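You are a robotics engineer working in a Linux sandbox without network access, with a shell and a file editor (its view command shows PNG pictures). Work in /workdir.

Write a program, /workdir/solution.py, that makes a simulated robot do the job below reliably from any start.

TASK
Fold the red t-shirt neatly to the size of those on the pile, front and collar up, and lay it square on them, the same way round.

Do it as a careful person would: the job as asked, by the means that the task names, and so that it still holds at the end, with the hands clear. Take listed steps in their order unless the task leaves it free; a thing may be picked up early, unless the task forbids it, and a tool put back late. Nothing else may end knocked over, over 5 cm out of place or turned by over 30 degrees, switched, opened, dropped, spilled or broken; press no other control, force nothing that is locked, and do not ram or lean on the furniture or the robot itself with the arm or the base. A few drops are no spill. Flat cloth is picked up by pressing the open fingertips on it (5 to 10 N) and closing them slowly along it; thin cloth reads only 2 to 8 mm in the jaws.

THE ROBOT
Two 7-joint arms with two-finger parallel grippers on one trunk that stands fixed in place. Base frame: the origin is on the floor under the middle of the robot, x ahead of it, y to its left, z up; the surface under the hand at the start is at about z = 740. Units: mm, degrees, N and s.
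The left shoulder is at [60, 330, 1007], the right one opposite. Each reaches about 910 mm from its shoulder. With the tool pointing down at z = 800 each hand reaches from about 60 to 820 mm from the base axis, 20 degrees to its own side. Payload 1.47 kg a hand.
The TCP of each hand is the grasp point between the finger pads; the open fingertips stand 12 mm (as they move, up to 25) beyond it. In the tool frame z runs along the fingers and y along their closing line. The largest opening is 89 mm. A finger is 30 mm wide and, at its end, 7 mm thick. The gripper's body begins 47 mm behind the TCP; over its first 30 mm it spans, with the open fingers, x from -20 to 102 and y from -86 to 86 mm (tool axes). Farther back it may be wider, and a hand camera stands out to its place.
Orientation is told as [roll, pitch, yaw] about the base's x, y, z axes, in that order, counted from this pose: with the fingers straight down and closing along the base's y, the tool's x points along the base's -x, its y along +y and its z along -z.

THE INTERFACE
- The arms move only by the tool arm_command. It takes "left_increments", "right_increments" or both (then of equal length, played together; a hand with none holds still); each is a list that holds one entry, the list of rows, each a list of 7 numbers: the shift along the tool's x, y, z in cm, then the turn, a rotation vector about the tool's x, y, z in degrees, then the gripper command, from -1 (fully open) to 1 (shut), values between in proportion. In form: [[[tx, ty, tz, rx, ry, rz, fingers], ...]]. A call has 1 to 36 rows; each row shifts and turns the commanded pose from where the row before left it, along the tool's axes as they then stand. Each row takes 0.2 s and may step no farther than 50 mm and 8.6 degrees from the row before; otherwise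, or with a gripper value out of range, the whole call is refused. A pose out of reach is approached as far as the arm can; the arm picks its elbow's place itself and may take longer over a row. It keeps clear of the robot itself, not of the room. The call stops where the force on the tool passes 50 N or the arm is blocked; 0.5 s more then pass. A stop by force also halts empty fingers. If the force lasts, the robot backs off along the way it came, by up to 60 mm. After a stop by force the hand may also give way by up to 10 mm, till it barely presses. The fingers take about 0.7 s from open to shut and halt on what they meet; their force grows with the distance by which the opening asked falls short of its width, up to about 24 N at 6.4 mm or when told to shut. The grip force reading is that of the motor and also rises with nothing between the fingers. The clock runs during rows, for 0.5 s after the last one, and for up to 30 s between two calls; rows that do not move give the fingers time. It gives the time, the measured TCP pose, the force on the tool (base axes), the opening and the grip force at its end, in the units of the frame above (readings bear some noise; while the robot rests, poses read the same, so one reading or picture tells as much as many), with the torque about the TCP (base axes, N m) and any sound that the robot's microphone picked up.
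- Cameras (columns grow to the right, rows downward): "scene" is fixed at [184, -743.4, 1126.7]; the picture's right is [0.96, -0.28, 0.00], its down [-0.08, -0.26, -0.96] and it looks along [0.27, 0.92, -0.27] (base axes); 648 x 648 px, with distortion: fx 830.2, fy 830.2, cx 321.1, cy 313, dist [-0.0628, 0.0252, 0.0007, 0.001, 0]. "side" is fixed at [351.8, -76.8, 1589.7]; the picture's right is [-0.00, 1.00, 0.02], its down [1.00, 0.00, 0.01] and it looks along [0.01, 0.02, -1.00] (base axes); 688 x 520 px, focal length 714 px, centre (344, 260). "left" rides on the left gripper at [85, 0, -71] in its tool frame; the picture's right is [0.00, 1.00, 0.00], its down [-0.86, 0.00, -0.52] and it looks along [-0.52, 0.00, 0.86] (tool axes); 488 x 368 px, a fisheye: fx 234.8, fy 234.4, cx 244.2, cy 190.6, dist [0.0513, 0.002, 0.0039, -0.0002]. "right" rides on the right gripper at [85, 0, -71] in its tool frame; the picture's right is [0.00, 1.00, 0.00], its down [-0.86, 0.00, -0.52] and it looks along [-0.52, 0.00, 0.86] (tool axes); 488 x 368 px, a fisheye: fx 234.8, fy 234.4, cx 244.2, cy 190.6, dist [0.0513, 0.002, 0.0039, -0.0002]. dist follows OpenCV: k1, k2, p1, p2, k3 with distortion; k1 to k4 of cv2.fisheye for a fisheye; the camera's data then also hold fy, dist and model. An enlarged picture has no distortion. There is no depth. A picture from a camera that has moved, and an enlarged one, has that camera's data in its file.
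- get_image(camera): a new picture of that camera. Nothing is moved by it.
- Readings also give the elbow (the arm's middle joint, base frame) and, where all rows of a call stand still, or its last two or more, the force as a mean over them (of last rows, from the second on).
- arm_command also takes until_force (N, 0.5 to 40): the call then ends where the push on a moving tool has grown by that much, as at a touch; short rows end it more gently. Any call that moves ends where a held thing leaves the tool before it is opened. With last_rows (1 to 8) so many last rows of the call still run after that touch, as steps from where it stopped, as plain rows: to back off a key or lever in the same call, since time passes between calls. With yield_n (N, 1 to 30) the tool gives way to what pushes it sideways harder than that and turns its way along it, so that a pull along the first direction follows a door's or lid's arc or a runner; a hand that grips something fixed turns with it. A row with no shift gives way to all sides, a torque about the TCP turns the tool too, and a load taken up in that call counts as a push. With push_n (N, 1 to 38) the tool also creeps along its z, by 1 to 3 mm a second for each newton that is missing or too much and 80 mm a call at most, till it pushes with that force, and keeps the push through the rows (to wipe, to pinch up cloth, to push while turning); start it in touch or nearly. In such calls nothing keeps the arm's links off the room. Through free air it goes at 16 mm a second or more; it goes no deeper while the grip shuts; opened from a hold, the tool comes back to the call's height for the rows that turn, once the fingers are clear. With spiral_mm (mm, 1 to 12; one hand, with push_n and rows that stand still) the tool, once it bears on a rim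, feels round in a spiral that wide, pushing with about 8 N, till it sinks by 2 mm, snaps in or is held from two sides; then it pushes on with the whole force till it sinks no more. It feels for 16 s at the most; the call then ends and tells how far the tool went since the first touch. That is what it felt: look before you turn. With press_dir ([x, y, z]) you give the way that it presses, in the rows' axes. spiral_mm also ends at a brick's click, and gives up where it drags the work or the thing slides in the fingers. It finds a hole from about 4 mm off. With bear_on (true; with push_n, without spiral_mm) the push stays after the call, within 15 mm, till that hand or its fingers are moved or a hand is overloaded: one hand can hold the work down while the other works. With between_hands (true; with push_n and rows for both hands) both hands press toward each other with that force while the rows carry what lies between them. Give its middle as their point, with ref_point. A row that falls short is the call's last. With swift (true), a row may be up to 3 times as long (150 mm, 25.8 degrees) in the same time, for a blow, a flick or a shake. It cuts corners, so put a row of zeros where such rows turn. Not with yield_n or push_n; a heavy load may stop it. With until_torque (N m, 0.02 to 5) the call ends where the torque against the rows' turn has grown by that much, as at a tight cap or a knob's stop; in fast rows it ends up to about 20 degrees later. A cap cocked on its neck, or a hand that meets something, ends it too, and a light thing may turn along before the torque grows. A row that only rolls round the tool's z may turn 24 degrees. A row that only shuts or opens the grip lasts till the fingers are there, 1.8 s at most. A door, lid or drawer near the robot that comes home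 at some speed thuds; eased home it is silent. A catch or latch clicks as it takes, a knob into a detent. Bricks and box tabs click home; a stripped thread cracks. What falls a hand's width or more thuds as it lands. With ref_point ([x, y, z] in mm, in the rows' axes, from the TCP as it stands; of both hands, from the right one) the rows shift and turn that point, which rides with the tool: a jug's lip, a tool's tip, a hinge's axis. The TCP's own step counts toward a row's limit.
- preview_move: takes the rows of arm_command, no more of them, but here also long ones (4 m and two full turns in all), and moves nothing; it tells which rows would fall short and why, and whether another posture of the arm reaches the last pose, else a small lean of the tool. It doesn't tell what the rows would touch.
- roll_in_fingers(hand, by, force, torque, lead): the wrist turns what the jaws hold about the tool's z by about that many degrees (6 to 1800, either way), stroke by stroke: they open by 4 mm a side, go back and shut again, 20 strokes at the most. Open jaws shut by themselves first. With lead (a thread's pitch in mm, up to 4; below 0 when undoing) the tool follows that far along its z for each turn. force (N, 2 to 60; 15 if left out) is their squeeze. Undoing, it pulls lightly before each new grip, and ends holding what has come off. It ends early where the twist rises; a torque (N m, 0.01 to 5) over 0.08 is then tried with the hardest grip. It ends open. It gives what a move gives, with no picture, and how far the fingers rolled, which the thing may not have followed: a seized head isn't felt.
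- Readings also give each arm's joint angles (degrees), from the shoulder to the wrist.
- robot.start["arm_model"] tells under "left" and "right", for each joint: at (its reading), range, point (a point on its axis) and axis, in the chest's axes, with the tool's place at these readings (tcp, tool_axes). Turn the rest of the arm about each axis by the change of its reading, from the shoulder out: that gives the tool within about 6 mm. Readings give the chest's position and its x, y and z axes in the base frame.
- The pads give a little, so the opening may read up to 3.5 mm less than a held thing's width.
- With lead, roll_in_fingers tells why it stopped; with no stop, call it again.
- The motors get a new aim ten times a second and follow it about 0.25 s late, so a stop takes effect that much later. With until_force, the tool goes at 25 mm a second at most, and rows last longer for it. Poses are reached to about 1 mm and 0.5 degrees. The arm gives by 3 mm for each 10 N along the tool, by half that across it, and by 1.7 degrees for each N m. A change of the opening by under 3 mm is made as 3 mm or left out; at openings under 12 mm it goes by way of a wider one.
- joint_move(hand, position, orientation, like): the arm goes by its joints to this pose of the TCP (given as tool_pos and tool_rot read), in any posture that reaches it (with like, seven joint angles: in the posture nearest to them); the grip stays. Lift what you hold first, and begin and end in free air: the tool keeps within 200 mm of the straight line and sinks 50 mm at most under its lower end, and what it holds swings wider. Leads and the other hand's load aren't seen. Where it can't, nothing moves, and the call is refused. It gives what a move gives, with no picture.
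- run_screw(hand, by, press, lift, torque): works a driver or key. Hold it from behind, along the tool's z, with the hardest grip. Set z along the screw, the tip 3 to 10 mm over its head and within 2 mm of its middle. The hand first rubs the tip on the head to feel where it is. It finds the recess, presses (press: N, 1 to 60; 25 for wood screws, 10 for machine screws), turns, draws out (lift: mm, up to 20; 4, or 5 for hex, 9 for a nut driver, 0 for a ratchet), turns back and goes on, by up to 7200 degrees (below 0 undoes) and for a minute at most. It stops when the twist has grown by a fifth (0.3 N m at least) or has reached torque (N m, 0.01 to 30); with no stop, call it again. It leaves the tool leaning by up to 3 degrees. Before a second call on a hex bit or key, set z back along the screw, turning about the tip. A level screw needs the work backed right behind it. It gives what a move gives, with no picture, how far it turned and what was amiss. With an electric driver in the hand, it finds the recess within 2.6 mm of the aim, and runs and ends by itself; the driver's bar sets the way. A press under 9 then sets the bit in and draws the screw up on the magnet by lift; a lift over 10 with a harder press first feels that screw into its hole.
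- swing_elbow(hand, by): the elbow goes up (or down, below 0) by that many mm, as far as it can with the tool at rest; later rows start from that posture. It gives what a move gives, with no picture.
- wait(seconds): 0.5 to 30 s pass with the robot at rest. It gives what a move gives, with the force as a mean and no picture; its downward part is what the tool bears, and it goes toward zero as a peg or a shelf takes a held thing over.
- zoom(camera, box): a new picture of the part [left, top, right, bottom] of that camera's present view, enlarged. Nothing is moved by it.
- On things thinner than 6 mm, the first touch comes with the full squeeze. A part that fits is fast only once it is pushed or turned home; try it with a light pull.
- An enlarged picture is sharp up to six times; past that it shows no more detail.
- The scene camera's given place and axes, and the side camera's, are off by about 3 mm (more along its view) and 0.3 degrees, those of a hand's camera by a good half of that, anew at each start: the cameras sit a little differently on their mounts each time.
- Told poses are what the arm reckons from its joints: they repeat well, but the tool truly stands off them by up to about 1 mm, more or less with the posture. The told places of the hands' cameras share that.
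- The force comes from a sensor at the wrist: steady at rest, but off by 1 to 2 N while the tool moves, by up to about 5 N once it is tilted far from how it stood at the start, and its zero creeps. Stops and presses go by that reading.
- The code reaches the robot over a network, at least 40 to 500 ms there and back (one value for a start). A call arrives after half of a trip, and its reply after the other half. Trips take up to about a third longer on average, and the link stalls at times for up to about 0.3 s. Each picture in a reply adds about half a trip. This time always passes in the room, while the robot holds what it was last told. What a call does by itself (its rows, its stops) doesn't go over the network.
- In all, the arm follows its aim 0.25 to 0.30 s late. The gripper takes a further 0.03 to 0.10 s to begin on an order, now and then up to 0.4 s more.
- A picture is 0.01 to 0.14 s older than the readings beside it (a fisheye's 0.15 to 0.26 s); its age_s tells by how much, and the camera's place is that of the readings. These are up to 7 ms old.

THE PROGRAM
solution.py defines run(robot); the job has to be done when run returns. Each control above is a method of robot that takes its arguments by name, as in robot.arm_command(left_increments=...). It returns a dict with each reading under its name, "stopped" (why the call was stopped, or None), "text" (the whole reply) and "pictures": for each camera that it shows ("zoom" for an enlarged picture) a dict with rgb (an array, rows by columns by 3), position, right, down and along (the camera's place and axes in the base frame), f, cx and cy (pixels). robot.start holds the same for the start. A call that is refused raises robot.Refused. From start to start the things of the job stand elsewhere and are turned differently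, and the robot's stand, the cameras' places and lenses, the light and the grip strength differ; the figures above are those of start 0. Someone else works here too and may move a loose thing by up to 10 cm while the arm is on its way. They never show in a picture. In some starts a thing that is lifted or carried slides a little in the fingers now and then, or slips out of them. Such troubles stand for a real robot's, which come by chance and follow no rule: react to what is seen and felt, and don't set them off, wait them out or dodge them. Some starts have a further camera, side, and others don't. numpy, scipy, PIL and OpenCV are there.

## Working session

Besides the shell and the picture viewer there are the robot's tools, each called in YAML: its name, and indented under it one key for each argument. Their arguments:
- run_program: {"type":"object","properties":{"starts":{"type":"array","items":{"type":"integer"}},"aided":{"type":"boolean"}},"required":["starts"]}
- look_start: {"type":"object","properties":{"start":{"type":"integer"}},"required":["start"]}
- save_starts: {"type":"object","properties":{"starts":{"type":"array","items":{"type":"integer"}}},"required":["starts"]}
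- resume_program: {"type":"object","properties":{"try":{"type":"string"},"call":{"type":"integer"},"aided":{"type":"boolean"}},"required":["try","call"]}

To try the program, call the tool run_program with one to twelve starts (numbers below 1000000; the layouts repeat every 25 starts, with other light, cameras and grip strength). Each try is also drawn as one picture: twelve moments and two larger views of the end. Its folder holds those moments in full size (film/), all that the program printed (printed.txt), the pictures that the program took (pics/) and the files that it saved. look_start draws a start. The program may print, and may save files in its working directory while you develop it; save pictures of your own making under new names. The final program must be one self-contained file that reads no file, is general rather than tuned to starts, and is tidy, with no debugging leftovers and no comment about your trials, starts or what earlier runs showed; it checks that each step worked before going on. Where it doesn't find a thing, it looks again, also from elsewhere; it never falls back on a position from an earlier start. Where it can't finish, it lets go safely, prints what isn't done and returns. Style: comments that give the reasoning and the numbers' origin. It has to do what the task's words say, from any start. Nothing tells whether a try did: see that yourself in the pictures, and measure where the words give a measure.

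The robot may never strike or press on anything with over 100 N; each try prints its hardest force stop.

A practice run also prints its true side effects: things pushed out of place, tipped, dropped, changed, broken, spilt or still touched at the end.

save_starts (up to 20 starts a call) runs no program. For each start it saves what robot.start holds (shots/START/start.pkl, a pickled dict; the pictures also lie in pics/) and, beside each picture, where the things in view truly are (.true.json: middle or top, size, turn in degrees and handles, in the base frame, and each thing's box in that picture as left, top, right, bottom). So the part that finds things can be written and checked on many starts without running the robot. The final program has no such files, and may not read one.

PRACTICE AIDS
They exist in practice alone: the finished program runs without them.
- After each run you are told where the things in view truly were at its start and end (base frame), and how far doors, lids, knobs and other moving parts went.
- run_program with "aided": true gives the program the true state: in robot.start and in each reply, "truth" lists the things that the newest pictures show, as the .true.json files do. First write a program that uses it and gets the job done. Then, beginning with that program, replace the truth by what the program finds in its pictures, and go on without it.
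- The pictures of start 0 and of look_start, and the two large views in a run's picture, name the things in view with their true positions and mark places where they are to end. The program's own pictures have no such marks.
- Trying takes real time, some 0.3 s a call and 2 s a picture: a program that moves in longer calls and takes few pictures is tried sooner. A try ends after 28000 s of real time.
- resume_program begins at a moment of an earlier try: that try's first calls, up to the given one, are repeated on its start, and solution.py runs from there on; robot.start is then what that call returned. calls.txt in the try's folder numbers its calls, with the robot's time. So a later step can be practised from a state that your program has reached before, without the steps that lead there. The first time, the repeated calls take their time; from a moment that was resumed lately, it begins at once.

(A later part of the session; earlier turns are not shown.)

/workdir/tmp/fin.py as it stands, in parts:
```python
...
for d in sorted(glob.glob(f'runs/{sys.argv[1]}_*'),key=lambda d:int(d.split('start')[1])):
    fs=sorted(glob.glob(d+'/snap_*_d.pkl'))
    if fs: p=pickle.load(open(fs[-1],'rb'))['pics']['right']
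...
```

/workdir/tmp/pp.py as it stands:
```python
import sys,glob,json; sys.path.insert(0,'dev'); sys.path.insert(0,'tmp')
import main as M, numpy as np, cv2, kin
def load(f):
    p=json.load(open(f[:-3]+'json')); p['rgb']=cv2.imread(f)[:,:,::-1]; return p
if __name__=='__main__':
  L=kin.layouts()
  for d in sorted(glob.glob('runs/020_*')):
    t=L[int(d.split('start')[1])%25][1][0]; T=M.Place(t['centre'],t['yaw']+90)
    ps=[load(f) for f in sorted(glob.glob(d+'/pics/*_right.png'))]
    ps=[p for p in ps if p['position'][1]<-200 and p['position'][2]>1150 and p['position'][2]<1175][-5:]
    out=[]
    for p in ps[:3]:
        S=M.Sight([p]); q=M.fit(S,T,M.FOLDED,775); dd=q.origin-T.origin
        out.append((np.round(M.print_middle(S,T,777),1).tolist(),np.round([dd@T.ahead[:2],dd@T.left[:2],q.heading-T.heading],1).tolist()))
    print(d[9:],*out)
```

```bash
cd /workdir && cat dev/main.py | sed -n 380,800p
```

```text
        # First guess: the arm in the upright plane through the goal, straighter when it is far.
        x, y = pose.position[:2] - model["point"][0][:2]
        far = np.hypot(x, y)
        guess = np.array([np.degrees(np.arctan2(y, x)) * model["axis"][0][2], 0.17 * (far - 350),
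                          0, np.clip(231 - 0.23 * far, 30, 170), 0, 40, 0])
        guess[6] = min(range(-170, 171, 10),
                       key=lambda last: np.linalg.norm(errors([*guess[:6], last])[3:]))
        low, high = np.array(model["range"]).T
        pull = 0.002 * np.array([10, 1, 10, 1, 3, 1, 1])
        return least_squares(lambda angles: np.r_[errors(angles), pull * (angles - guess)],
                             np.clip(guess, low + 4, high - 4), bounds=(low + 3, high - 3)).x

    def try_flight(self, hand, pose):
        orientation = Rotation.from_matrix(pose.axes @ DOWN).as_euler("xyz", degrees=True)
        try:
            self.reading = self.robot.joint_move(
                hand=hand, position=pose.position.tolist(), orientation=orientation.tolist(),
                like=self.posture(hand, pose).tolist())
        except self.robot.Refused:
            return False
        if self.reading["stopped"]:
            raise Trouble(f"a move was stopped: {self.reading['stopped']}")
        return True

    def park(self, hand):
        """Takes the hand high up in front of its own shoulder, out of the other one's way."""
        side = SIDE[hand]
        return self.try_flight(hand, hand_pose(np.array([430, 330 * side, 1000]), -90 * side, None))

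    def fly(self, poses):
        """Takes empty hands through free air to these poses. A flight that is refused has the
        other hand in its way, so it is tried again after that one has moved."""
        for make_room in (False, False, True):
            if make_room:
                for hand in HANDS:
                    self.park(hand)
            waiting = [hand for hand, pose in self.poses().items() if hand in poses
                       and (np.linalg.norm(pose.position - poses[hand].position) > 3
                            or not np.allclose(pose.axes, poses[hand].axes, atol=0.03))]
            if all([self.try_flight(hand, poses[hand]) for hand in waiting]):
                return
        raise Trouble("a place is out of the arms' reach")


# ----------------------------------------------------------------------------- the job's steps

def find_shirt(arms, last):
    """Looks for the shirt from above its last place, then from either side of that. Returns
    its place and the sides that are tucked under, with nothing of them showing."""
    middle = last.at(240, 0, 0)[1] if last else 0
    headings = last.heading + np.arange(-40, 41, 4) if last else np.arange(-180, 180, 5)
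    core = np.meshgrid(np.arange(20, 461, 10.0), np.arange(-70, 71, 10.0))
    best_score, found = 0.5, None  # with one side in disorder, 0.6 of the outline still matches
    for y in np.clip(middle + np.array([0, 180, -180]), -200, 200):
        # 430 mm up and back to back, the two cameras cover a metre of the table's width.
        arms.fly({hand: camera_pose(np.array([470, y + 92 * SIDE[hand], TABLE + 430]),
                                    -90 * SIDE[hand]) for hand in HANDS})
        sight = Sight(arms.look())
        for state in ((), (1,), (-1,), (1, -1)):
            outline, z = shirt_outline(state), TABLE + 2 + 2 * len(state)
            shirt = fit(sight, search(sight, outline, z, headings), outline, z)
            score = np.prod(match(sight, shirt, outline, z, margin=20))
            # The pile, too, fits one end of the outline, but it leaves the other end bare.
            if score > best_score and (sight(shirt.at(*core, z)) > 0).mean() > 0.8:
                out = sticking_out(sight, shirt, shirt_outline((1, -1)), z, margin=22)
                tucked = tuple(side for side in (1, -1) if (side * out[:, 1] > 0).sum() < 3)
                best_score, found = score, (shirt, tucked)
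        if best_score > 0.8:
            break
    if found is None:
        raise Trouble("no spread-out red shirt is to be seen")
    return found


def tuck_side(arms, shirt, tucked, side):
    """Folds one more side with its sleeve under the body. Leaves the shirt as it is if it turns
    out to lie elsewhere or a pinch catches nothing; the look that follows tells."""
    off_middle = shirt.at(240, 0, 0)[1]
    far, near = HANDS[::side]  # the arm of that side reaches the shoulder, the other the hem

    def pair(inward, height, opening):
        # High up, the far hand leans toward the middle to keep its wrist in reach. Both hands
        # draw 1 mm apart while they hold, to keep the fold line straight.
        roll, pull = 30 * side * np.clip((height - 20) / 150, 0, 1), 0 if opening else 1
        (a0, c0), (a1, c1), z = SHOULDER_PINCH, HEM_PINCH, TABLE + height
        return {far: hand_pose(shirt.at(a0 + pull, side * (c0 - inward), z), shirt.heading,
                               opening, roll=roll, tilt=22),
                near: hand_pose(shirt.at(a1 - pull, side * (c1 - inward), z), shirt.heading,
                                opening)}

    arms.fly(pair(0, 110, 40))
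    sight, outline = Sight(arms.look()), shirt_outline(tucked)
    expected, shirt = shirt, fit(sight, shirt, outline, TABLE + 2)
    if (np.linalg.norm(shirt.at(240, 0, 0) - expected.at(240, 0, 0)) > 15
            or match(sight, shirt, outline, TABLE + 2, margin=12)[1] < 0.5):
        return
    arms.pinch(pair(0, 11, 40))
    if arms.hold() < BODY_HOLD:
        arms.release(40)
        arms.follow([pair(0, 110, 40)], step=40)
        return

    # The pinch gathers 18 mm of the body, so the fold ends that far in. Going on outward draws
    # the body flat, and with the first side also draws the shirt to the middle between the arms.
    end = 18 - (8 if tucked else max(abs(off_middle), 25))
    # At 175 mm the side and sleeve hang free. From 185 mm inward the hands then come down as
    # fast as they go out, so that the sleeve's tip stays where it lands.
    top = max(end + 185, 53)
    lift = [pair(0.08 * top, 30, 0), pair(0.45 * top, 100, 0), pair(top, 175, 0)]
    lay = [pair(top - 25, 143, 0), pair(top - 150, 28, 0), pair(top - 175, 9, 0), pair(end, 6, 0)]
    arms.follow(lift)
    arms.follow(lay)
    arms.release(25, rows=2)
    arms.follow([pair(end - 4, 50, 25), pair(end - 4, 110, 25)], step=40, rest=0)


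def find_pile(arms):
    """Returns the pile's place and the height of its top."""
    for hand, y in (("right", -250), ("right", -450), ("left", 250), ("left", 450)):
        arms.fly({hand: camera_pose(np.array([450, y, TABLE + 430]), -90 * SIDE[hand])})
        sight, z = Sight(arms.look([hand])), TABLE + 35
        pile = search(sight, FOLDED, z, np.arange(-180, 180, 5))
        shown, share = match(sight, pile, FOLDED, z, margin=18)
        mark = print_middle(sight, pile, z)
        if shown < 0.5 or share < 0.8 or mark is None:
            continue
        # The outline is nearly square; the print, at the fold's end, tells the way round.
        pile = pile.moved(0, 0, 90 * round(np.degrees(np.arctan2(-mark[1], -mark[0])) / 90))
        pictures = []
        for c in (60, -60):
            arms.fly({hand: camera_pose(pile.at(-15, c, TABLE + 420), pile.heading, pitch=20)})
            pictures += arms.look([hand])
        # The top is at the height where both pictures put the print at the same spot.
        a, c = np.meshgrid(np.arange(-100, 30, 2.0), np.arange(-60, 61, 2.0))
        one, other = Sight(pictures[:1]), Sight(pictures[1:])
        z = min(range(TABLE + 10, TABLE + 150),
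                key=lambda z: np.mean((one(pile.at(a, c, z)) - other(pile.at(a, c, z))) ** 2))
        sight = Sight(pictures)
        pile = fit(sight, pile, FOLDED, z - 2)
        shown, share = match(sight, pile, FOLDED, z - 2, margin=10)
        if shown > 0.8 and share > 0.8:
            return pile, z + 4  # the collar stands that much over the print
    raise Trouble("no pile of folded shirts is to be seen")


def take_strip(arms, strip, least_hold):
    """Pinches the strip's two edges below the shoulders and lifts it till it hangs free.
    Returns whether both hands hold it well; if not, it lies on the table and they are clear."""
    def pair(a, height, half, roll=0, pitch=0, opening=0):
        return strip_pair(strip, a, TABLE + height, half, roll, pitch, opening)[0]

    arms.fly(pair(HANG, 110, 100))
    sight, z = Sight(arms.look()), TABLE + 6
    points = np.array([(HANG + a, 107 * side) for side in (1, -1) for a in (-15, 0, 15)]
                      + [(484, c) for c in (-15, 0, 15)], float)
    normals = np.repeat([(0, 1), (0, -1), (1, 0)], 3, axis=0)
    edges = edge_offsets(sight, strip, points, normals, z, reach=25).reshape(3, 3)
    if np.isnan(edges).any() or match(sight, strip, shirt_outline((1, -1)), z, 20)[1] < 0.7:
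        return False
    left, right, neck = np.median(edges, axis=1)
    strip = strip.moved(neck, (left - right) / 2)
    half = STRIP_HALF + (left + right) / 2
    arms.pinch(pair(HANG, 17, half, opening=STRIP_OPENING))
    # A thin hold lacks the tucked layers, which would fall out and bunch under the shoulder.
    if arms.hold() > least_hold + 1:
        down = arms.poses()
        arms.follow([pair(HANG - 5, 45, 74, 14, 10)])
        if arms.hold() > least_hold:
            # Close together, the hands can't pull the cloth out of each other's jaws, and they
            # can lean inward and forward for reach.
            arms.follow([pair(HANG - 50, 160, 74, 36, 36),
                         pair(HANG - 100, HANG + 80, CARRY_HALF, 50, 50)])
            if arms.hold() > least_hold:
                return True
            put_back(arms, strip)
            return False
        arms.follow([down])
    arms.release(STRIP_OPENING)
    arms.follow([shifted(arms.poses(), 100 * UP)], step=40)
    return False


def leave_shoulders(arms, place, a, z):
    """Lets go of the shoulders, which the fingertips have laid down at (a, z)."""
    arms.release(STRIP_OPENING)
    # The fingers leave along their own line, so as not to lift the cloth.
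    back = {hand: pose._replace(position=pose.position - 55 * pose.axes[:, 2])
            for hand, pose in arms.poses().items()}
    clear = strip_pair(place, a - 30, z + 130, 122, 30, 20, STRIP_OPENING)[0]
    arms.follow([back, clear], step=40, rest=0)


def put_back(arms, strip):
    """Lays the hanging strip out on the table again, hem first, and drags it 30 mm straight."""
    def pair(a, height, half, roll, pitch):
        return strip_pair(strip, a, TABLE + height, half, roll, pitch)[0]

    arms.follow([pair(0, HANG + 40, CARRY_HALF, 50, 10)], rest=6)
    arms.follow([pair(0, HANG - 20, CARRY_HALF, 50, 10), pair(270, 190, LAY_HALF, 36, 20),
                 pair(HANG + 22, 42, LAY_HALF, 20, 36), pair(HANG + 30, 8, LAY_HALF, 20, 36)])
    leave_shoulders(arms, strip, HANG + 30, TABLE + 8)


def plan_lay(arms, pile, top, aside=0):
    """The hands' poses over the pile, for a hem that is to land aside mm to the left."""
    # The model of the arms' range is rough, so other margins are tried till the robot agrees.
    for spare in (0, 20, 45, -20):
        def pair(a, height, half, roll, pitch):
            place = pile.moved(0, aside * height / HANG)
            return strip_pair(place, a, top + height, half, roll, pitch, spare=spare)

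        # The pile is seen best from its near end, but the arms may be too cramped there.
        views = {a: pair(a, HANG + 40, CARRY_HALF, 44, 16) for a in range(-135, -30, 20)}
        viewpoint = views[min(views, key=lambda a: views[a][1] + 15 * a)][0]
        # The left hand works far across the body; a wider span brings it nearer its shoulder.
        for half in (CARRY_HALF, 42, 50):
            front = next((a for a in range(LANDING, -60, -5)
                          if pair(a, HANG + 15, half, CARRY_ROLL, 50)[1] < np.inf), -60)
            if front >= 40:
                break
        landing = pair(front, HANG + 15, half, CARRY_ROLL, 50)[0]
        back = [pair(a, height, half, *lean)[0] for a, height, *lean in WAY_BACK if a < front - 15]
        on = [pair(a, height, LAY_HALF, *lean)[0] for a, height, *lean in WAY_ON]
        if front > -60 and arms.reaches([viewpoint, landing, *back, *on]):
            return Plan(viewpoint, landing, front, half, back, on)
    raise Trouble("the pile is out of reach")


def carry_to_pile(arms, pile, top):
    """Brings the hanging strip to the pile's near end and looks at the pile once more. Returns
    its place, which is another one if it has been moved, or None if it isn't there."""
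    arms.follow([plan_lay(arms, pile, top).viewpoint])
    sight, z = Sight(arms.look()), top - 6
    for place in (pile, search(sight, FOLDED, z, pile.heading + np.arange(-40, 41, 4))):
        now = fit(sight, place, FOLDED, z)
        shown, share = match(sight, now, FOLDED, z, margin=12)
        if shown > 0.5 and share > 0.6:
            # This view is slanted, so a small difference says less than the look from above.
            return pile if np.linalg.norm(now.origin - pile.origin) < 10 else now
    return None


def fold_over(arms, pile, top, plan):
    """Sets the hem down at the pile's collar end and lays the strip back and forward again.
    Returns how far the cloth then reaches out to the left and to the right."""
    # Where the hands can't get as far as a = 95, a short run-up swings the hem there: it lands
    # half the run-up ahead of them. They take the wider span only on the way.
    run_up = 0 if plan.front >= 95 else np.clip(2 * (95 - plan.front), 30, 140)

    def short(share, more=0):
        return shifted(plan.landing, more - share * run_up * pile.ahead,
                       apart=share * (CARRY_HALF - plan.half) * pile.left)

    arms.follow([short(1, 15 * UP - max(40 - run_up, 0) * pile.ahead)])
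    # The hanging strip swings about once a second; two seconds bring it to rest.
    arms.follow([short(1)], step=10, rest=10)
    if run_up:
        arms.play([short(2 / 3), short(1 / 3), short(0)]
                  + [short(0, -drop * UP) for drop in (10, 58, 106) if plan.front + drop < 165])
    arms.follow(([] if run_up else [short(0, -25 * UP)]) + plan.back + plan.on[:1])
    arms.follow(plan.on[1:])
    # Here each camera looks straight down on the edge of its own side.
    a, c = np.meshgrid(np.arange(40, 91, 10.0), np.arange(90, 160.0), indexing="ij")
    return [90 + (Sight([picture])(pile.at(a, SIDE[hand] * c, top + 8)) > 0).sum(1).max()
            for hand, picture in zip(HANDS, arms.look())]


def lay_on_pile(arms, pile, top, outer):
    """Folds the hanging strip in half onto the pile; outer is the side that was tucked last."""
    # That side's flap opens wider as it hangs, and so does the left one, whose arm is the more
    # stretched. Each puts the hem 2.5 mm off toward its side.
    aside = -2.5 * (outer + 1)
    for tries_left in (2, 1, 0):
        plan = plan_lay(arms, pile, top, aside)
        left, right = fold_over(arms, pile, top, plan)
        # The pile itself reads up to 112 mm. Much more is a flap that shows beside the top half.
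        if max(left, right) <= 117 or not tries_left:
            break
        aside -= np.clip(left - right, -9, 9)
        arms.follow(plan.on[::-1], rest=0)
    leave_shoulders(arms, pile, WAY_ON[-1][0], top + WAY_ON[-1][1])


def inspect(arms, pile, top):
    """Looks at the pile from above and returns what is amiss."""
    arms.park("left")
    arms.fly({"right": camera_pose(pile.at(-15, 0, TABLE + 420), pile.heading, pitch=20)})
    sight, faults = Sight(arms.look(["right"])), []
    if len(sticking_out(sight, pile, FOLDED, top + 20, margin=28)) > 2:
        faults.append("the shirt stands out over the pile's edge by more than 25 mm")
    # The print's middle is 165 mm from the neck, and that belongs at the pile's end, a = 118.
    mark = print_middle(sight, pile, top + 30)
    if mark is None or np.abs(mark - (118 - 165, 0)).max() > 25:
        faults.append("the shirt's front isn't in the middle of the pile")
    return faults


def let_go(arms):
    """After a mishap: lowers what the hands hold before they open, and takes them clear."""
    def to_height(height):
        lowest = min(pose.position[2] for pose in arms.poses().values())
        arms.follow([shifted(arms.poses(), (TABLE + height - lowest) * UP)])

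    steps = [lambda: to_height(130)] if min(arms.opening.values()) == 0 else []
    for step in steps + [lambda: arms.release(STRIP_OPENING), lambda: to_height(280)]:
        with suppress(Trouble, arms.robot.Refused):
            step()


def fold_and_lay(arms):
    """Looks at the shirt and does the step that it needs next, till it lies on the pile. Three
    rounds do if all goes well. Returns the pile's place and the height of its top."""
    shirt, side, pinches = None, 0, 0
    for _ in range(10):
        shirt, tucked = find_shirt(arms, shirt)
        if len(tucked) < 2:
            # The side nearer the middle between the arms comes first.
            side = -tucked[0] if tucked else -1 if shirt.at(240, 0, 0)[1] > 0 else 1
            tuck_side(arms, shirt, tucked, side)
            continue
        pile, top = find_pile(arms)
        pinches += 1
        if take_strip(arms, shirt, FULL_HOLD if pinches < 3 else BODY_HOLD):
            pile = carry_to_pile(arms, pile, top)
            if pile and arms.hold() > BODY_HOLD:
                lay_on_pile(arms, pile, top, side)
                return pile, top
            put_back(arms, shirt)
    raise Trouble("ten rounds didn't bring it there")


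def run(robot):
    arms = Arms(robot)
    undone = "the shirt doesn't lie folded on the pile"
    try:
        pile, top = fold_and_lay(arms)
        undone = "the shirt is on the pile, but unchecked"
        faults = inspect(arms, pile, top)
    except (Trouble, robot.Refused) as trouble:
        let_go(arms)
        print(f"Not done: {undone} ({trouble}).")
        return
    if faults:
        print(f"Not done neatly: {'; '.join(faults)}.")
    else:
        print("The shirt lies folded on the pile.")
```

```bash
cd /workdir && for d in runs/025_*; do echo == $d; grep -E "VARIANT|SHOT|LAND|END" $d/log.txt | cut -c1-260; done; ls runs/025_start88000; sed -e "s/snap_\*_d.pkl/snap_*_'+os.environ.get('TAG','d')+'.pkl/" tmp/fin.py > tmp/fin2.py; TAG=s0 python tmp/fin2.py 025 && cp tmp/o.png tmp/o0.png; TAG=s1 python tmp/fin2.py 025 && cp tmp/o.png tmp/o1.png
```

```text
== runs/025_start88000
VARIANT {'slide': 0, 'first': 'pat'}
LAND 4 50 [116, 108] {'hem': [[67.4, 73.4], [67.2, -27.3]], 'neck': [108.0, -6.4]}
END [] {'hem': [[67.1, 92.5], [67.2, -27.3]], 'neck': [115.2, -7.5]}
SHOT s0 43.0
END [] {'hem': [[66.1, 92.4], [67.2, -27.3]], 'neck': [117.3, -8.3]}
SHOT s1 39.0
END ["the shirt's front isn't in the middle of the pile"] {'hem': [[68.2, 91.6], [69.4, -46.2]], 'neck': [119.0, -39.3]}
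SHOT s2 50.0
== runs/025_start89010
VARIANT {'slide': 0, 'first': 'pat'}
LAND 19 50 [111, 106] {'hem': [[81.5, 45.1], [83.3, -49.2]], 'neck': [107.6, -2.0]}
END [] {'hem': [[80.5, 44.9], [85.3, -52.9]], 'neck': [117.1, 1.4]}
SHOT s0 44.0
END [] {'hem': [[81.5, 45.1], [86.5, -53.6]], 'neck': [120.0, 2.1]}
SHOT s1 40.0
END ["the shirt stands out over the pile's edge by more than 25 mm", "the shirt's front isn't in the middle of the pile"] {'hem': [[80.3, 50.0], [87.5, -53.4]], 'neck': [120.5, 24.9]}
SHOT s2 61.0
== runs/025_start90003
VARIANT {'slide': 10, 'first': 'stroke'}
LAND 124 32 [118, 113] {'hem': [[95.3, 83.5], [83.8, -61.4]], 'neck': [111.0, 3.0]}
LAND 124 32 [109, 115] {'hem': [[102.6, 51.3], [90.1, -62.2]], 'neck': [111.2, 2.0]}
END [] {'hem': [[103.0, 49.3], [91.1, -62.0]], 'neck': [114.1, 2.6]}
SHOT s0 47.0
END [] {'hem': [[103.8, 55.6], [89.7, -60.3]], 'neck': [115.4, 17.1]}
SHOT s1 54.0
END [] {'hem': [[104.6, 56.7], [89.5, -59.3]], 'neck': [117.0, 19.4]}
SHOT s2 55.0
== runs/025_start91005
VARIANT {'slide': 10, 'first': 'pat'}
LAND 124 32 [108, 106] {'hem': [[93.1, 43.7], [94.6, -46.4]], 'neck': [110.6, 3.7]}
END [] {'hem': [[93.0, 44.7], [94.5, -45.4]], 'neck': [115.7, 1.0]}
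SHOT s0 41.0
END [] {'hem': [[93.0, 44.7], [94.5, -45.4]], 'neck': [117.7, 1.1]}
SHOT s1 37.0
END [] {'hem': [[93.0, 45.7], [94.5, -44.4]], 'neck': [115.1, 11.0]}
SHOT s2 40.0
== runs/025_start92009
VARIANT {'slide': 0, 'first': 'pat'}
LAND 124 32 [108, 112] {'hem': [[103.6, 46.7], [100.9, -57.3]], 'neck': [107.4, 0.6]}
END [] {'hem': [[101.6, 47.7], [100.9, -56.3]], 'neck': [113.3, -1.6]}
SHOT s0 44.0
END [] {'hem': [[101.7, 48.7], [100.9, -56.3]], 'neck': [114.3, -1.6]}
SHOT s1 43.0
END [] {'hem': [[101.7, 48.7], [100.9, -55.3]], 'neck': [111.7, 12.5]}
SHOT s2 47.0
== runs/025_start93012
VARIANT {'slide': 0, 'first': 'pat'}
LAND 124 32 [107, 109] {'hem': [[108.4, 56.8], [97.1, -51.1]], 'neck': [108.1, 4.2]}
END [] {'hem': [[109.3, 57.1], [96.4, -52.3]], 'neck': [112.7, 2.2]}
SHOT s0 43.0
END [] {'hem': [[109.1, 58.0], [96.4, -52.3]], 'neck': [113.9, 1.5]}
SHOT s1 41.0
END [] {'hem': [[108.1, 57.8], [96.4, -52.3]], 'neck': [108.5, -1.9]}
SHOT s2 41.0
== runs/025_start94016
VARIANT {'slide': 0, 'first': 'pat'}
LAND 124 32 [106, 111] {'hem': [[102.1, 36.6], [92.3, -59.1]], 'neck': [113.6, 2.3]}
END [] {'hem': [[103.6, 33.3], [92.4, -64.2]], 'neck': [120.9, 3.1]}
SHOT s0 42.0
END [] {'hem': [[103.7, 34.3], [93.6, -63.3]], 'neck': [121.2, 5.1]}
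SHOT s1 37.0
END ["the shirt's front isn't in the middle of the pile"] {'hem': [[102.8, 34.5], [91.1, -66.0]], 'neck': [116.3, 5.9]}
SHOT s2 57.0
== runs/025_start95021
VARIANT {'slide': 0, 'first': 'pat'}
LAND 124 32 [106, 109] {'hem': [[88.8, 55.5], [79.9, -48.9]], 'neck': [109.0, 6.1]}
END [] {'hem': [[87.5, 60.3], [80.8, -48.6]], 'neck': [118.9, 7.9]}
SHOT s0 43.0
END [] {'hem': [[87.5, 60.3], [80.8, -48.6]], 'neck': [120.8, 8.4]}
SHOT s1 42.0
END [] {'hem': [[87.5, 60.3], [79.2, -50.1]], 'neck': [115.7, 8.0]}
SHOT s2 55.0
== runs/025_start96001
VARIANT {'slide': 0, 'first': 'pat'}
LAND 124 32 [107, 108] {'hem': [[101.2, 47.6], [87.4, -46.3]], 'neck': [108.8, 2.5]}
END [] {'hem': [[99.2, 47.6], [87.4, -46.3]], 'neck': [111.8, 2.5]}
SHOT s0 43.0
END [] {'hem': [[100.1, 45.6], [87.4, -46.3]], 'neck': [113.8, 1.5]}
SHOT s1 42.0
END ["the shirt stands out over the pile's edge by more than 25 mm"] {'hem': [[100.3, 61.6], [87.4, -45.3]], 'neck': [119.0, 22.4]}
SHOT s2 46.0
== runs/025_start97020
VARIANT {'slide': 0, 'first': 'pat'}
LAND 124 32 [109, 119] {'hem': [[99.4, 46.6], [90.4, -66.0]], 'neck': [110.5, 7.1]}
LAND 124 32 [117, 108] {'hem': [[105.2, 74.2], [94.1, -49.4]], 'neck': [109.8, 5.9]}
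END [] {'hem': [[104.4, 77.1], [94.3, -46.2]], 'neck': [115.1, 5.3]}
SHOT s0 44.0
END [] {'hem': [[105.6, 76.4], [94.3, -46.2]], 'neck': [118.0, 6.1]}
SHOT s1 43.0
END [] {'hem': [[105.4, 84.6], [94.0, -45.3]], 'neck': [121.3, 27.8]}
SHOT s2 52.0
calls.txt
film
film.png
log.txt
pics
printed.txt
snap_01_hem.pkl
snap_02_s0.pkl
snap_03_s1.pkl
snap_04_s2.pkl
snap_05_d.pkl
snap_06_e.pkl
solution.py
```

View /workdir/tmp/o0.png

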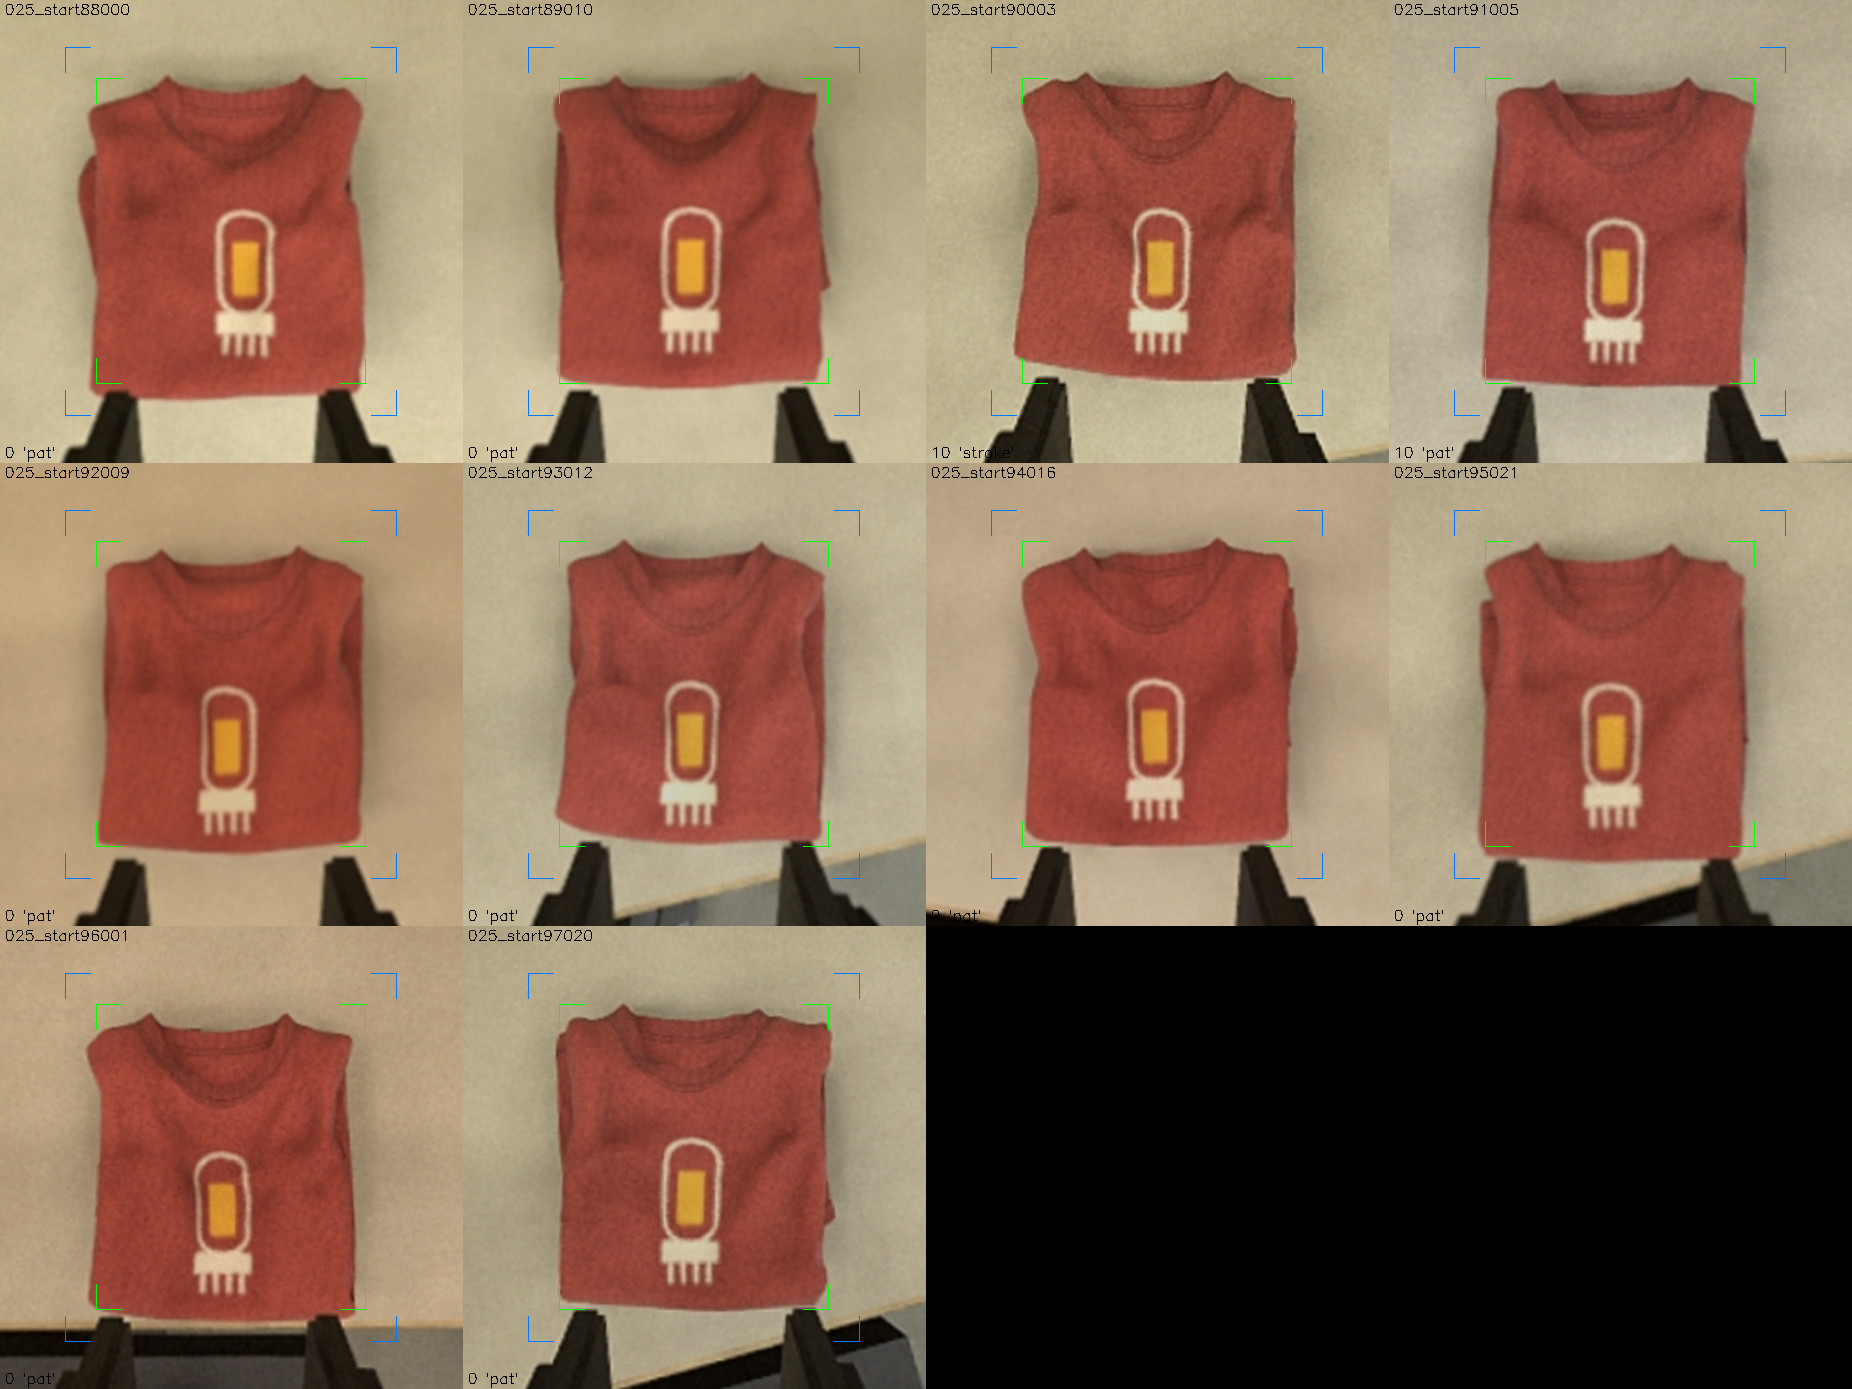

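View /workdir/tmp/o1.png

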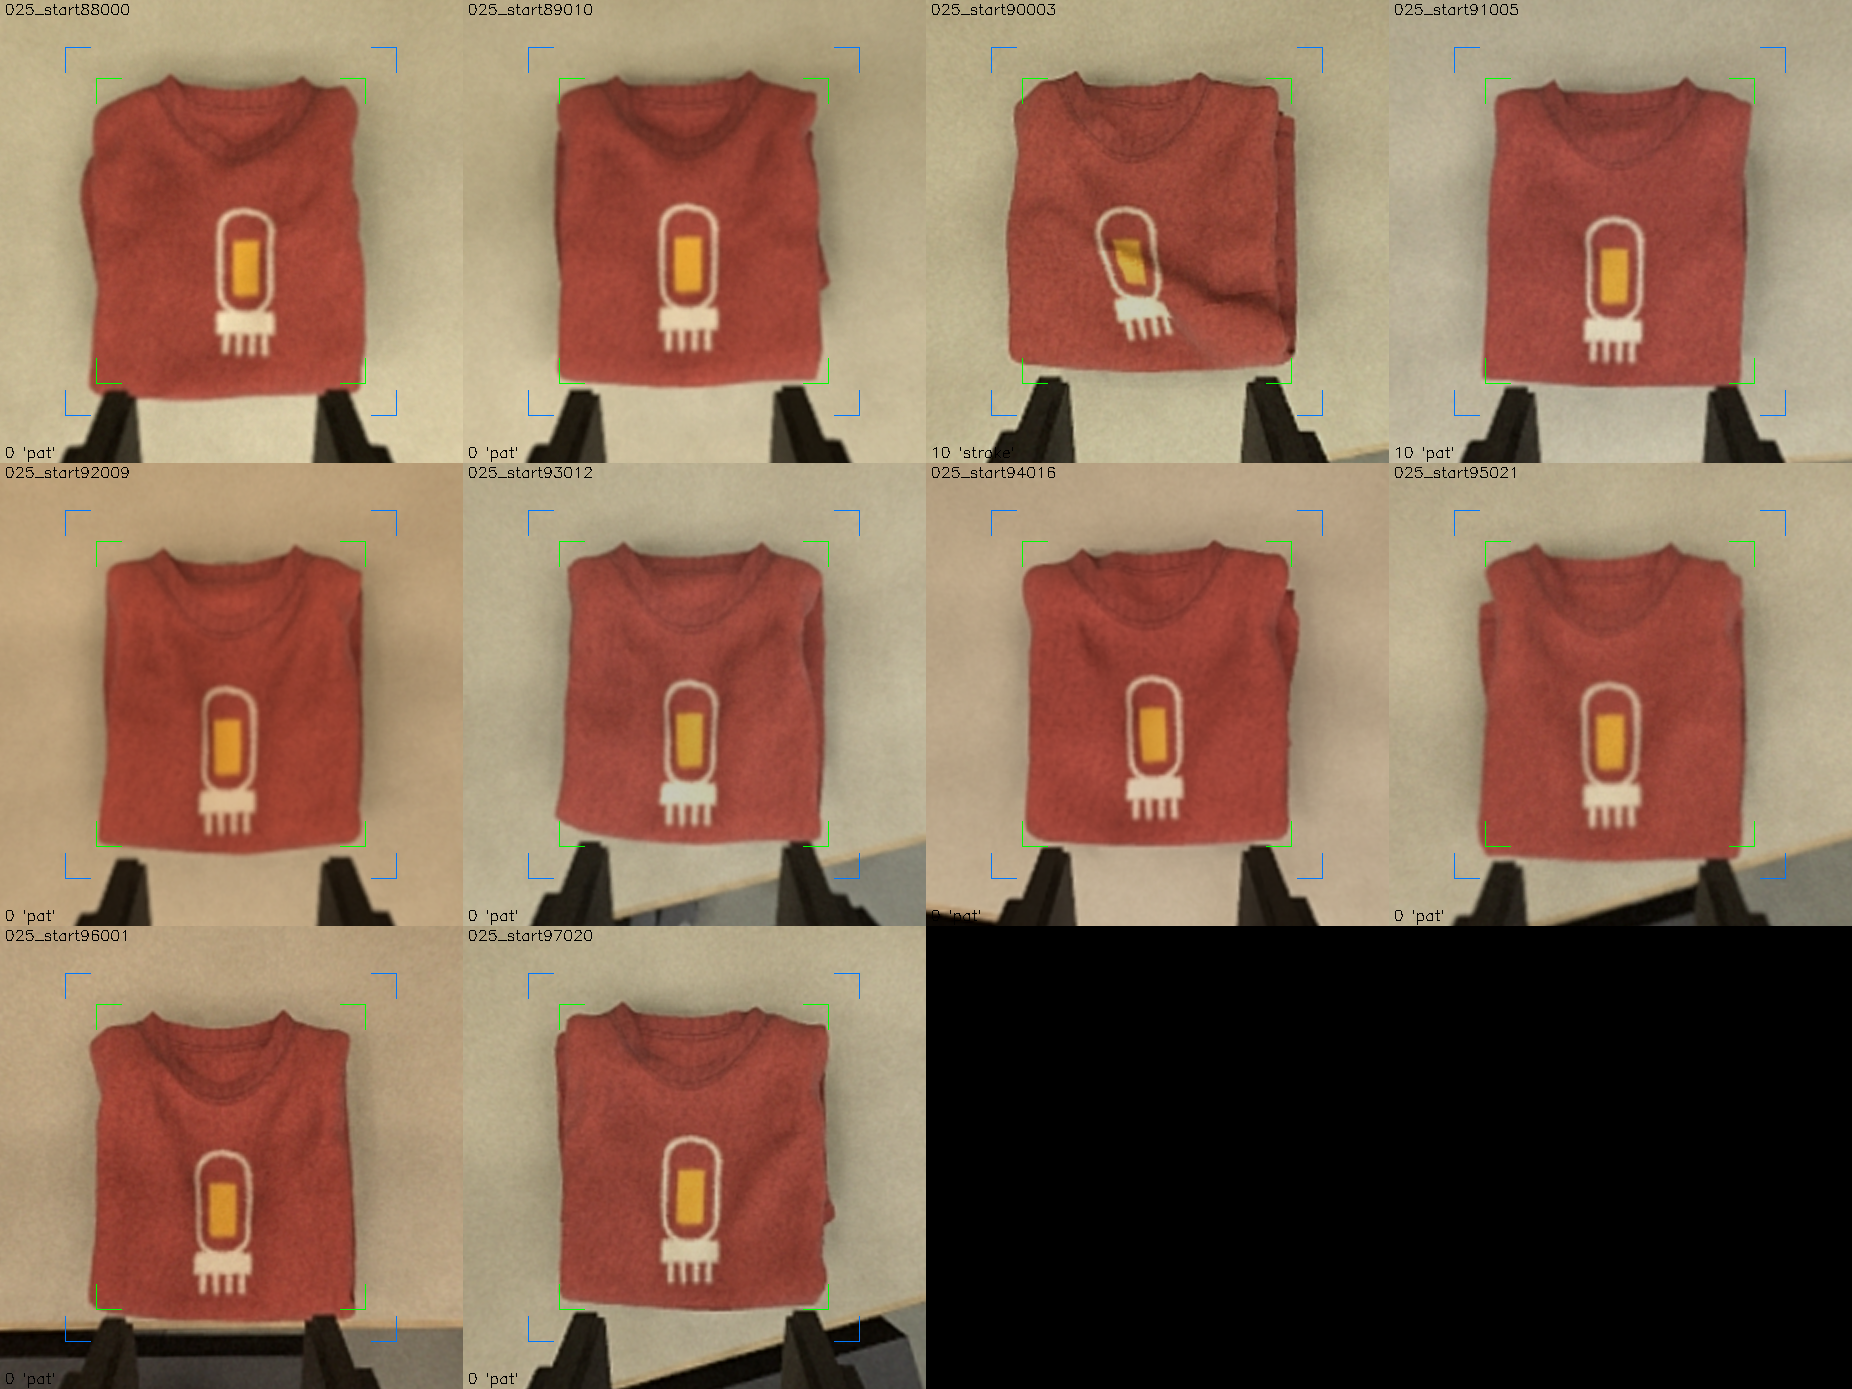

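```bash
cd /workdir && cat dev/hook.py; tail -32 runs/025_start91005/log.txt | cut -c1-230; ls runs/025_start91005/film runs/025_start91005/pics | head -80
```

```text
# ======================================================================= development hook
import pickle, time
def log(*a):
    with open('log.txt','a') as f: f.write(' '.join(map(str,a))+'\n')
def r1(x): return np.round(np.array(x,float),1).tolist()
class Proxy:
    def __init__(s,robot):
        s.r=robot; s.start=robot.start; s.Refused=robot.Refused; s.truth=robot.start.get('truth'); s.n=0; s.t0=time.time(); s.k=0; s.known={}; s.note(s.truth)
    def note(s,t):
        if t is None: return
        s.truth=t['things'] if isinstance(t,dict) else t
        for x in s.truth:
            if x['name']=='red t-shirt': s.known['shirt']=x
            elif x['centre'][2]>762: s.known['pile']=x
    def __getattr__(s,name):
        def call(**kw):
            s.n+=1
            try: o=getattr(s.r,name)(**kw)
            except s.Refused as ex: log(s.n,name,'REFUSED',ex); raise
            s.note(o.get('truth'))
            if name=='preview_move': log(s.n,'preview',o['text'][:300].replace('\n',' | '))
            elif name=='get_image': s.pic=o['pictures'][kw['camera']]; log(s.n,'image',kw['camera'])
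            else: log(s.n,name[:5],len(kw['left_increments'][0]) if 'left_increments' in kw else kw.get('hand'),'push' if 'push_n' in kw else '',f"t={o['time_s']} real={time.time()-s.t0:.0f}",o['stopped'] or '',*[f"| {o[h+'_tool_pos']} w={o[h+'_width']} F={o[h+'_ft_force']}" for h in HANDS],'' if name!='arm_command' or 'row ' not in o['text'] else [l[:200] for l in o['text'].split('\n') if 'row ' in l])
            return o
        return call
    def snap(s,tag,cams):
        pics={c:s.get_image(camera=c)['pictures'][c] for c in cams}; s.k+=1
        pickle.dump(dict(pics=pics,truth=s.truth),open(f'snap_{s.k:02d}_{tag}.pkl','wb'))
def own(pl,p): d=np.array(p[:2])-pl.origin; return r1([d@pl.ahead[:2],d@pl.left[:2]])
def truth_in(pl):
    t=P.known.get('shirt')
    return t and dict(hem=[own(pl,c) for c in t['own_corners'][:2]],neck=own(pl,t['neck']))
def wrap(name,after=None,before=None):
    f=globals()[name]
    def g(*a,**k):
        if before: before(*a,**k)
        out=f(*a,**k)
        if after: after(out,*a,**k)
        return out
    globals()[name]=g
def after_match(out,sight,place,outline,z,margin):
    log('  MATCH',len(outline),margin,r1(np.array(out)*100))
    if margin==12 and len(outline)==10: log('  PEEK',own(P.pile[0],place.origin),r1(place.heading-P.pile[0].heading))
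def after_pile(out,arms):
    t=P.known.get('pile'); P.pile=out
    log('PILE',*out[0].origin,out[0].heading,out[1],t and (own(Place(t['centre'],t['yaw']+90),out[0].origin),r1(out[0].heading-t['yaw']-90)))
wrap('match',after_match)
wrap('find_shirt',lambda out,*a:log('SHIRT',r1(out[0].origin),r1(out[0].heading),out[1],truth_in(out[0])))
wrap('find_pile',after_pile)
wrap('take_strip',lambda out,*a:log('TAKEN',out,truth_in(a[1])),lambda *a:log('STRIP'))
wrap('plan_lay',lambda out,*a:log('PLAN',out.front,out.half))
wrap('print_middle',lambda out,*a:log('  PRINT',out is not None and r1(out)))
wrap('inspect',lambda out,arms,pile,top:log('END',out,truth_in(pile)))
wrap('fold_over',lambda out,arms,pile,top,plan:(P.snap('hem',HANDS),log('LAND',plan.front,plan.half,[int(x) for x in out],truth_in(pile))))
wrap('put_back',before=lambda *a:log('PUTBACK'))
wrap('let_go',before=lambda *a:log('LETGO'))
_run=run
def run(robot):
    global P
    P=Proxy(robot); rng=np.random.default_rng(int(abs(np.array(robot.start['pictures']['scene']['position'])).sum()*10))
    v=variant(rng,robot); log('VARIANT',v); globals().update({k:x for k,x in v.items() if k.isupper()})
    _run(P)
    if hasattr(P,'pile'):
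        pile=P.pile[0]; arms=Arms(P); arms.reading=P.wait(seconds=.5); P.snap('d',('right',))
        with suppress(Exception):
            arms.fly({'left':hand_pose(pile.at(0,210,840),pile.heading-85,40,tilt=78)}); P.snap('e',('left',))
90 arm_c 6  t=175.1 real=1260  | [421.4, -281.5, 821.6] w=40.4 F=[-1.0, 0.7, 1.4] | [411.5, -444.4, 821.5] w=36.9 F=[0.0, 0.1, -0.4] 
91 arm_c 3  t=176.9 real=1280  | [422.2, -281.8, 870.8] w=40.4 F=[-0.4, -0.1, -0.5] | [410.9, -444.2, 871.5] w=40.0 F=[0.2, 0.0, -0.2] 
92 arm_c 4  t=178.4 real=1281  | [476.4, -285.9, 871.8] w=40.4 F=[-0.4, 0.1, -0.6] | [466.8, -447.9, 871.5] w=40.0 F=[0.0, 0.2, -0.3] 
93 arm_c 6  t=180.2 real=1294  | [476.3, -285.1, 821.5] w=40.4 F=[-0.4, 0.3, -0.3] | [466.2, -447.7, 822.6] w=40.0 F=[0.5, 0.4, 0.2] 
94 arm_c 3  t=181.5 real=1305  | [476.2, -284.7, 870.9] w=40.4 F=[-0.6, 0.2, -0.7] | [466.5, -448.2, 870.8] w=40.0 F=[-0.1, 0.7, -0.8] 
95 arm_c 6  t=183.3 real=1309  | [425.0, -231.0, 951.9] w=43.2 F=[-0.4, 0.0, -0.5] | [409.7, -493.8, 952.7] w=42.8 F=[0.3, 0.2, -0.5] 
96 joint left  t=186.9 real=1313  | [429.7, 330.1, 1023.5] w=43.2 F=[-0.2, -0.2, -0.5] | [409.8, -493.7, 952.5] w=42.8 F=[0.4, 0.0, -0.6] 
97 joint right  t=189.0 real=1316  | [430.0, 329.8, 1023.4] w=43.2 F=[-0.1, 0.1, -0.9] | [343.6, -358.7, 1063.8] w=42.8 F=[0.1, 0.6, -0.5] 
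98 wait None  t=190.1 real=1317  | [430.0, 329.8, 1023.5] w=43.2 F=[-0.4, 0.0, -0.5] | [343.9, -359.0, 1064.0] w=42.8 F=[0.2, 0.3, -0.6] 
99 image right
  PRINT [-51.8, 5.6]
END [] {'hem': [[93.0, 44.7], [94.5, -45.4]], 'neck': [117.7, 1.1]}
100 image right
SHOT s1 37.0
101 joint left  t=193.9 real=1324  | [424.9, -231.4, 951.7] w=43.2 F=[-0.3, 0.3, -0.9] | [344.1, -358.8, 1063.9] w=42.8 F=[0.4, 0.0, -0.3] 
102 joint right  t=196.0 real=1327  | [425.0, -231.4, 952.0] w=43.2 F=[-0.6, 0.3, -0.7] | [409.2, -494.6, 951.4] w=42.8 F=[0.1, 0.2, -0.5] 
103 arm_c 6  t=198.0 real=1330  | [427.2, -300.2, 867.2] w=0.0 F=[-0.3, 0.3, -0.6] | [419.3, -426.0, 866.7] w=0.0 F=[0.5, 0.0, -0.3] 
104 arm_c 5  t=199.7 real=1340  | [426.3, -301.4, 821.4] w=0.0 F=[-0.2, 0.5, -0.1] | [419.2, -425.9, 822.2] w=0.0 F=[0.1, 0.2, -0.1] 
105 arm_c 8  t=201.9 real=1405  | [428.0, -260.8, 821.1] w=0.0 F=[-0.5, -4.0, 0.1] | [416.7, -466.2, 819.0] w=0.0 F=[0.5, 4.4, 0.2] 
106 arm_c 8  t=204.2 real=1432  | [427.3, -228.6, 949.8] w=44.0 F=[-0.5, 0.0, -0.7] | [408.9, -496.1, 951.7] w=44.0 F=[0.4, -0.2, -0.7] 
107 joint left  t=207.6 real=1437  | [429.6, 330.7, 1024.3] w=44.0 F=[-0.3, 0.0, -0.8] | [409.0, -496.1, 951.6] w=44.0 F=[0.1, 0.2, -0.8] 
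108 joint right  t=209.7 real=1439  | [430.1, 330.3, 1024.3] w=44.0 F=[-0.5, 0.0, -0.8] | [344.0, -358.3, 1064.5] w=44.0 F=[0.6, 0.2, -0.4] 
109 wait None  t=210.8 real=1440  | [430.1, 330.3, 1024.4] w=44.0 F=[-0.4, 0.0, -0.6] | [344.0, -358.2, 1064.4] w=44.0 F=[0.2, 0.1, -0.3] 
110 image right
  PRINT [-49.1, 19.5]
END [] {'hem': [[93.0, 45.7], [94.5, -44.4]], 'neck': [115.1, 11.0]}
111 image right
SHOT s2 40.0
112 wait None  t=212.3 real=1445  | [430.1, 330.3, 1024.4] w=44.0 F=[-0.4, 0.0, -0.6] | [344.0, -358.2, 1064.4] w=44.0 F=[0.3, 0.2, -0.2] 
113 image right
114 joint left  t=215.9 real=1450  | [427.0, -132.9, 858.9] w=44.0 F=[-0.3, 0.6, -0.7] | [343.9, -358.3, 1064.4] w=44.0 F=[0.3, 0.4, -0.1] 
115 image left
runs/025_start91005/film:
00_0s.png
01_18s.png
02_35s.png
03_55s.png
04_72s.png
05_92s.png
06_105s.png
07_125s.png
08_144s.png
09_171s.png
10_194s.png
11_216s.png

runs/025_start91005/pics:
000_left.json
000_left.png
000_right.json
000_right.png
000_scene.json
000_scene.png
000_side.json
000_side.png
005_left.json
005_left.png
006_right.json
006_right.png
011_left.json
011_left.png
012_right.json
012_right.png
029_left.json
029_left.png
030_right.json
030_right.png
035_left.json
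035_left.png
036_right.json
036_right.png
054_left.json
054_left.png
055_right.json
055_right.png
059_right.json
059_right.png
063_right.json
063_right.png
066_right.json
066_right.png
071_left.json
071_left.png
072_right.json
072_right.png
087_left.json
087_left.png
088_right.json
088_right.png
097_left.json
097_left.png
098_right.json
098_right.png
099_left.json
099_left.png
100_right.json
100_right.png
107_right.json
107_right.png
108_right.json
108_right.png
123_right.json
123_right.png
124_right.json
124_right.png
136_right.json
136_right.png
137_right.json
137_right.png
139_right.json
139_right.png
142_left.json
```

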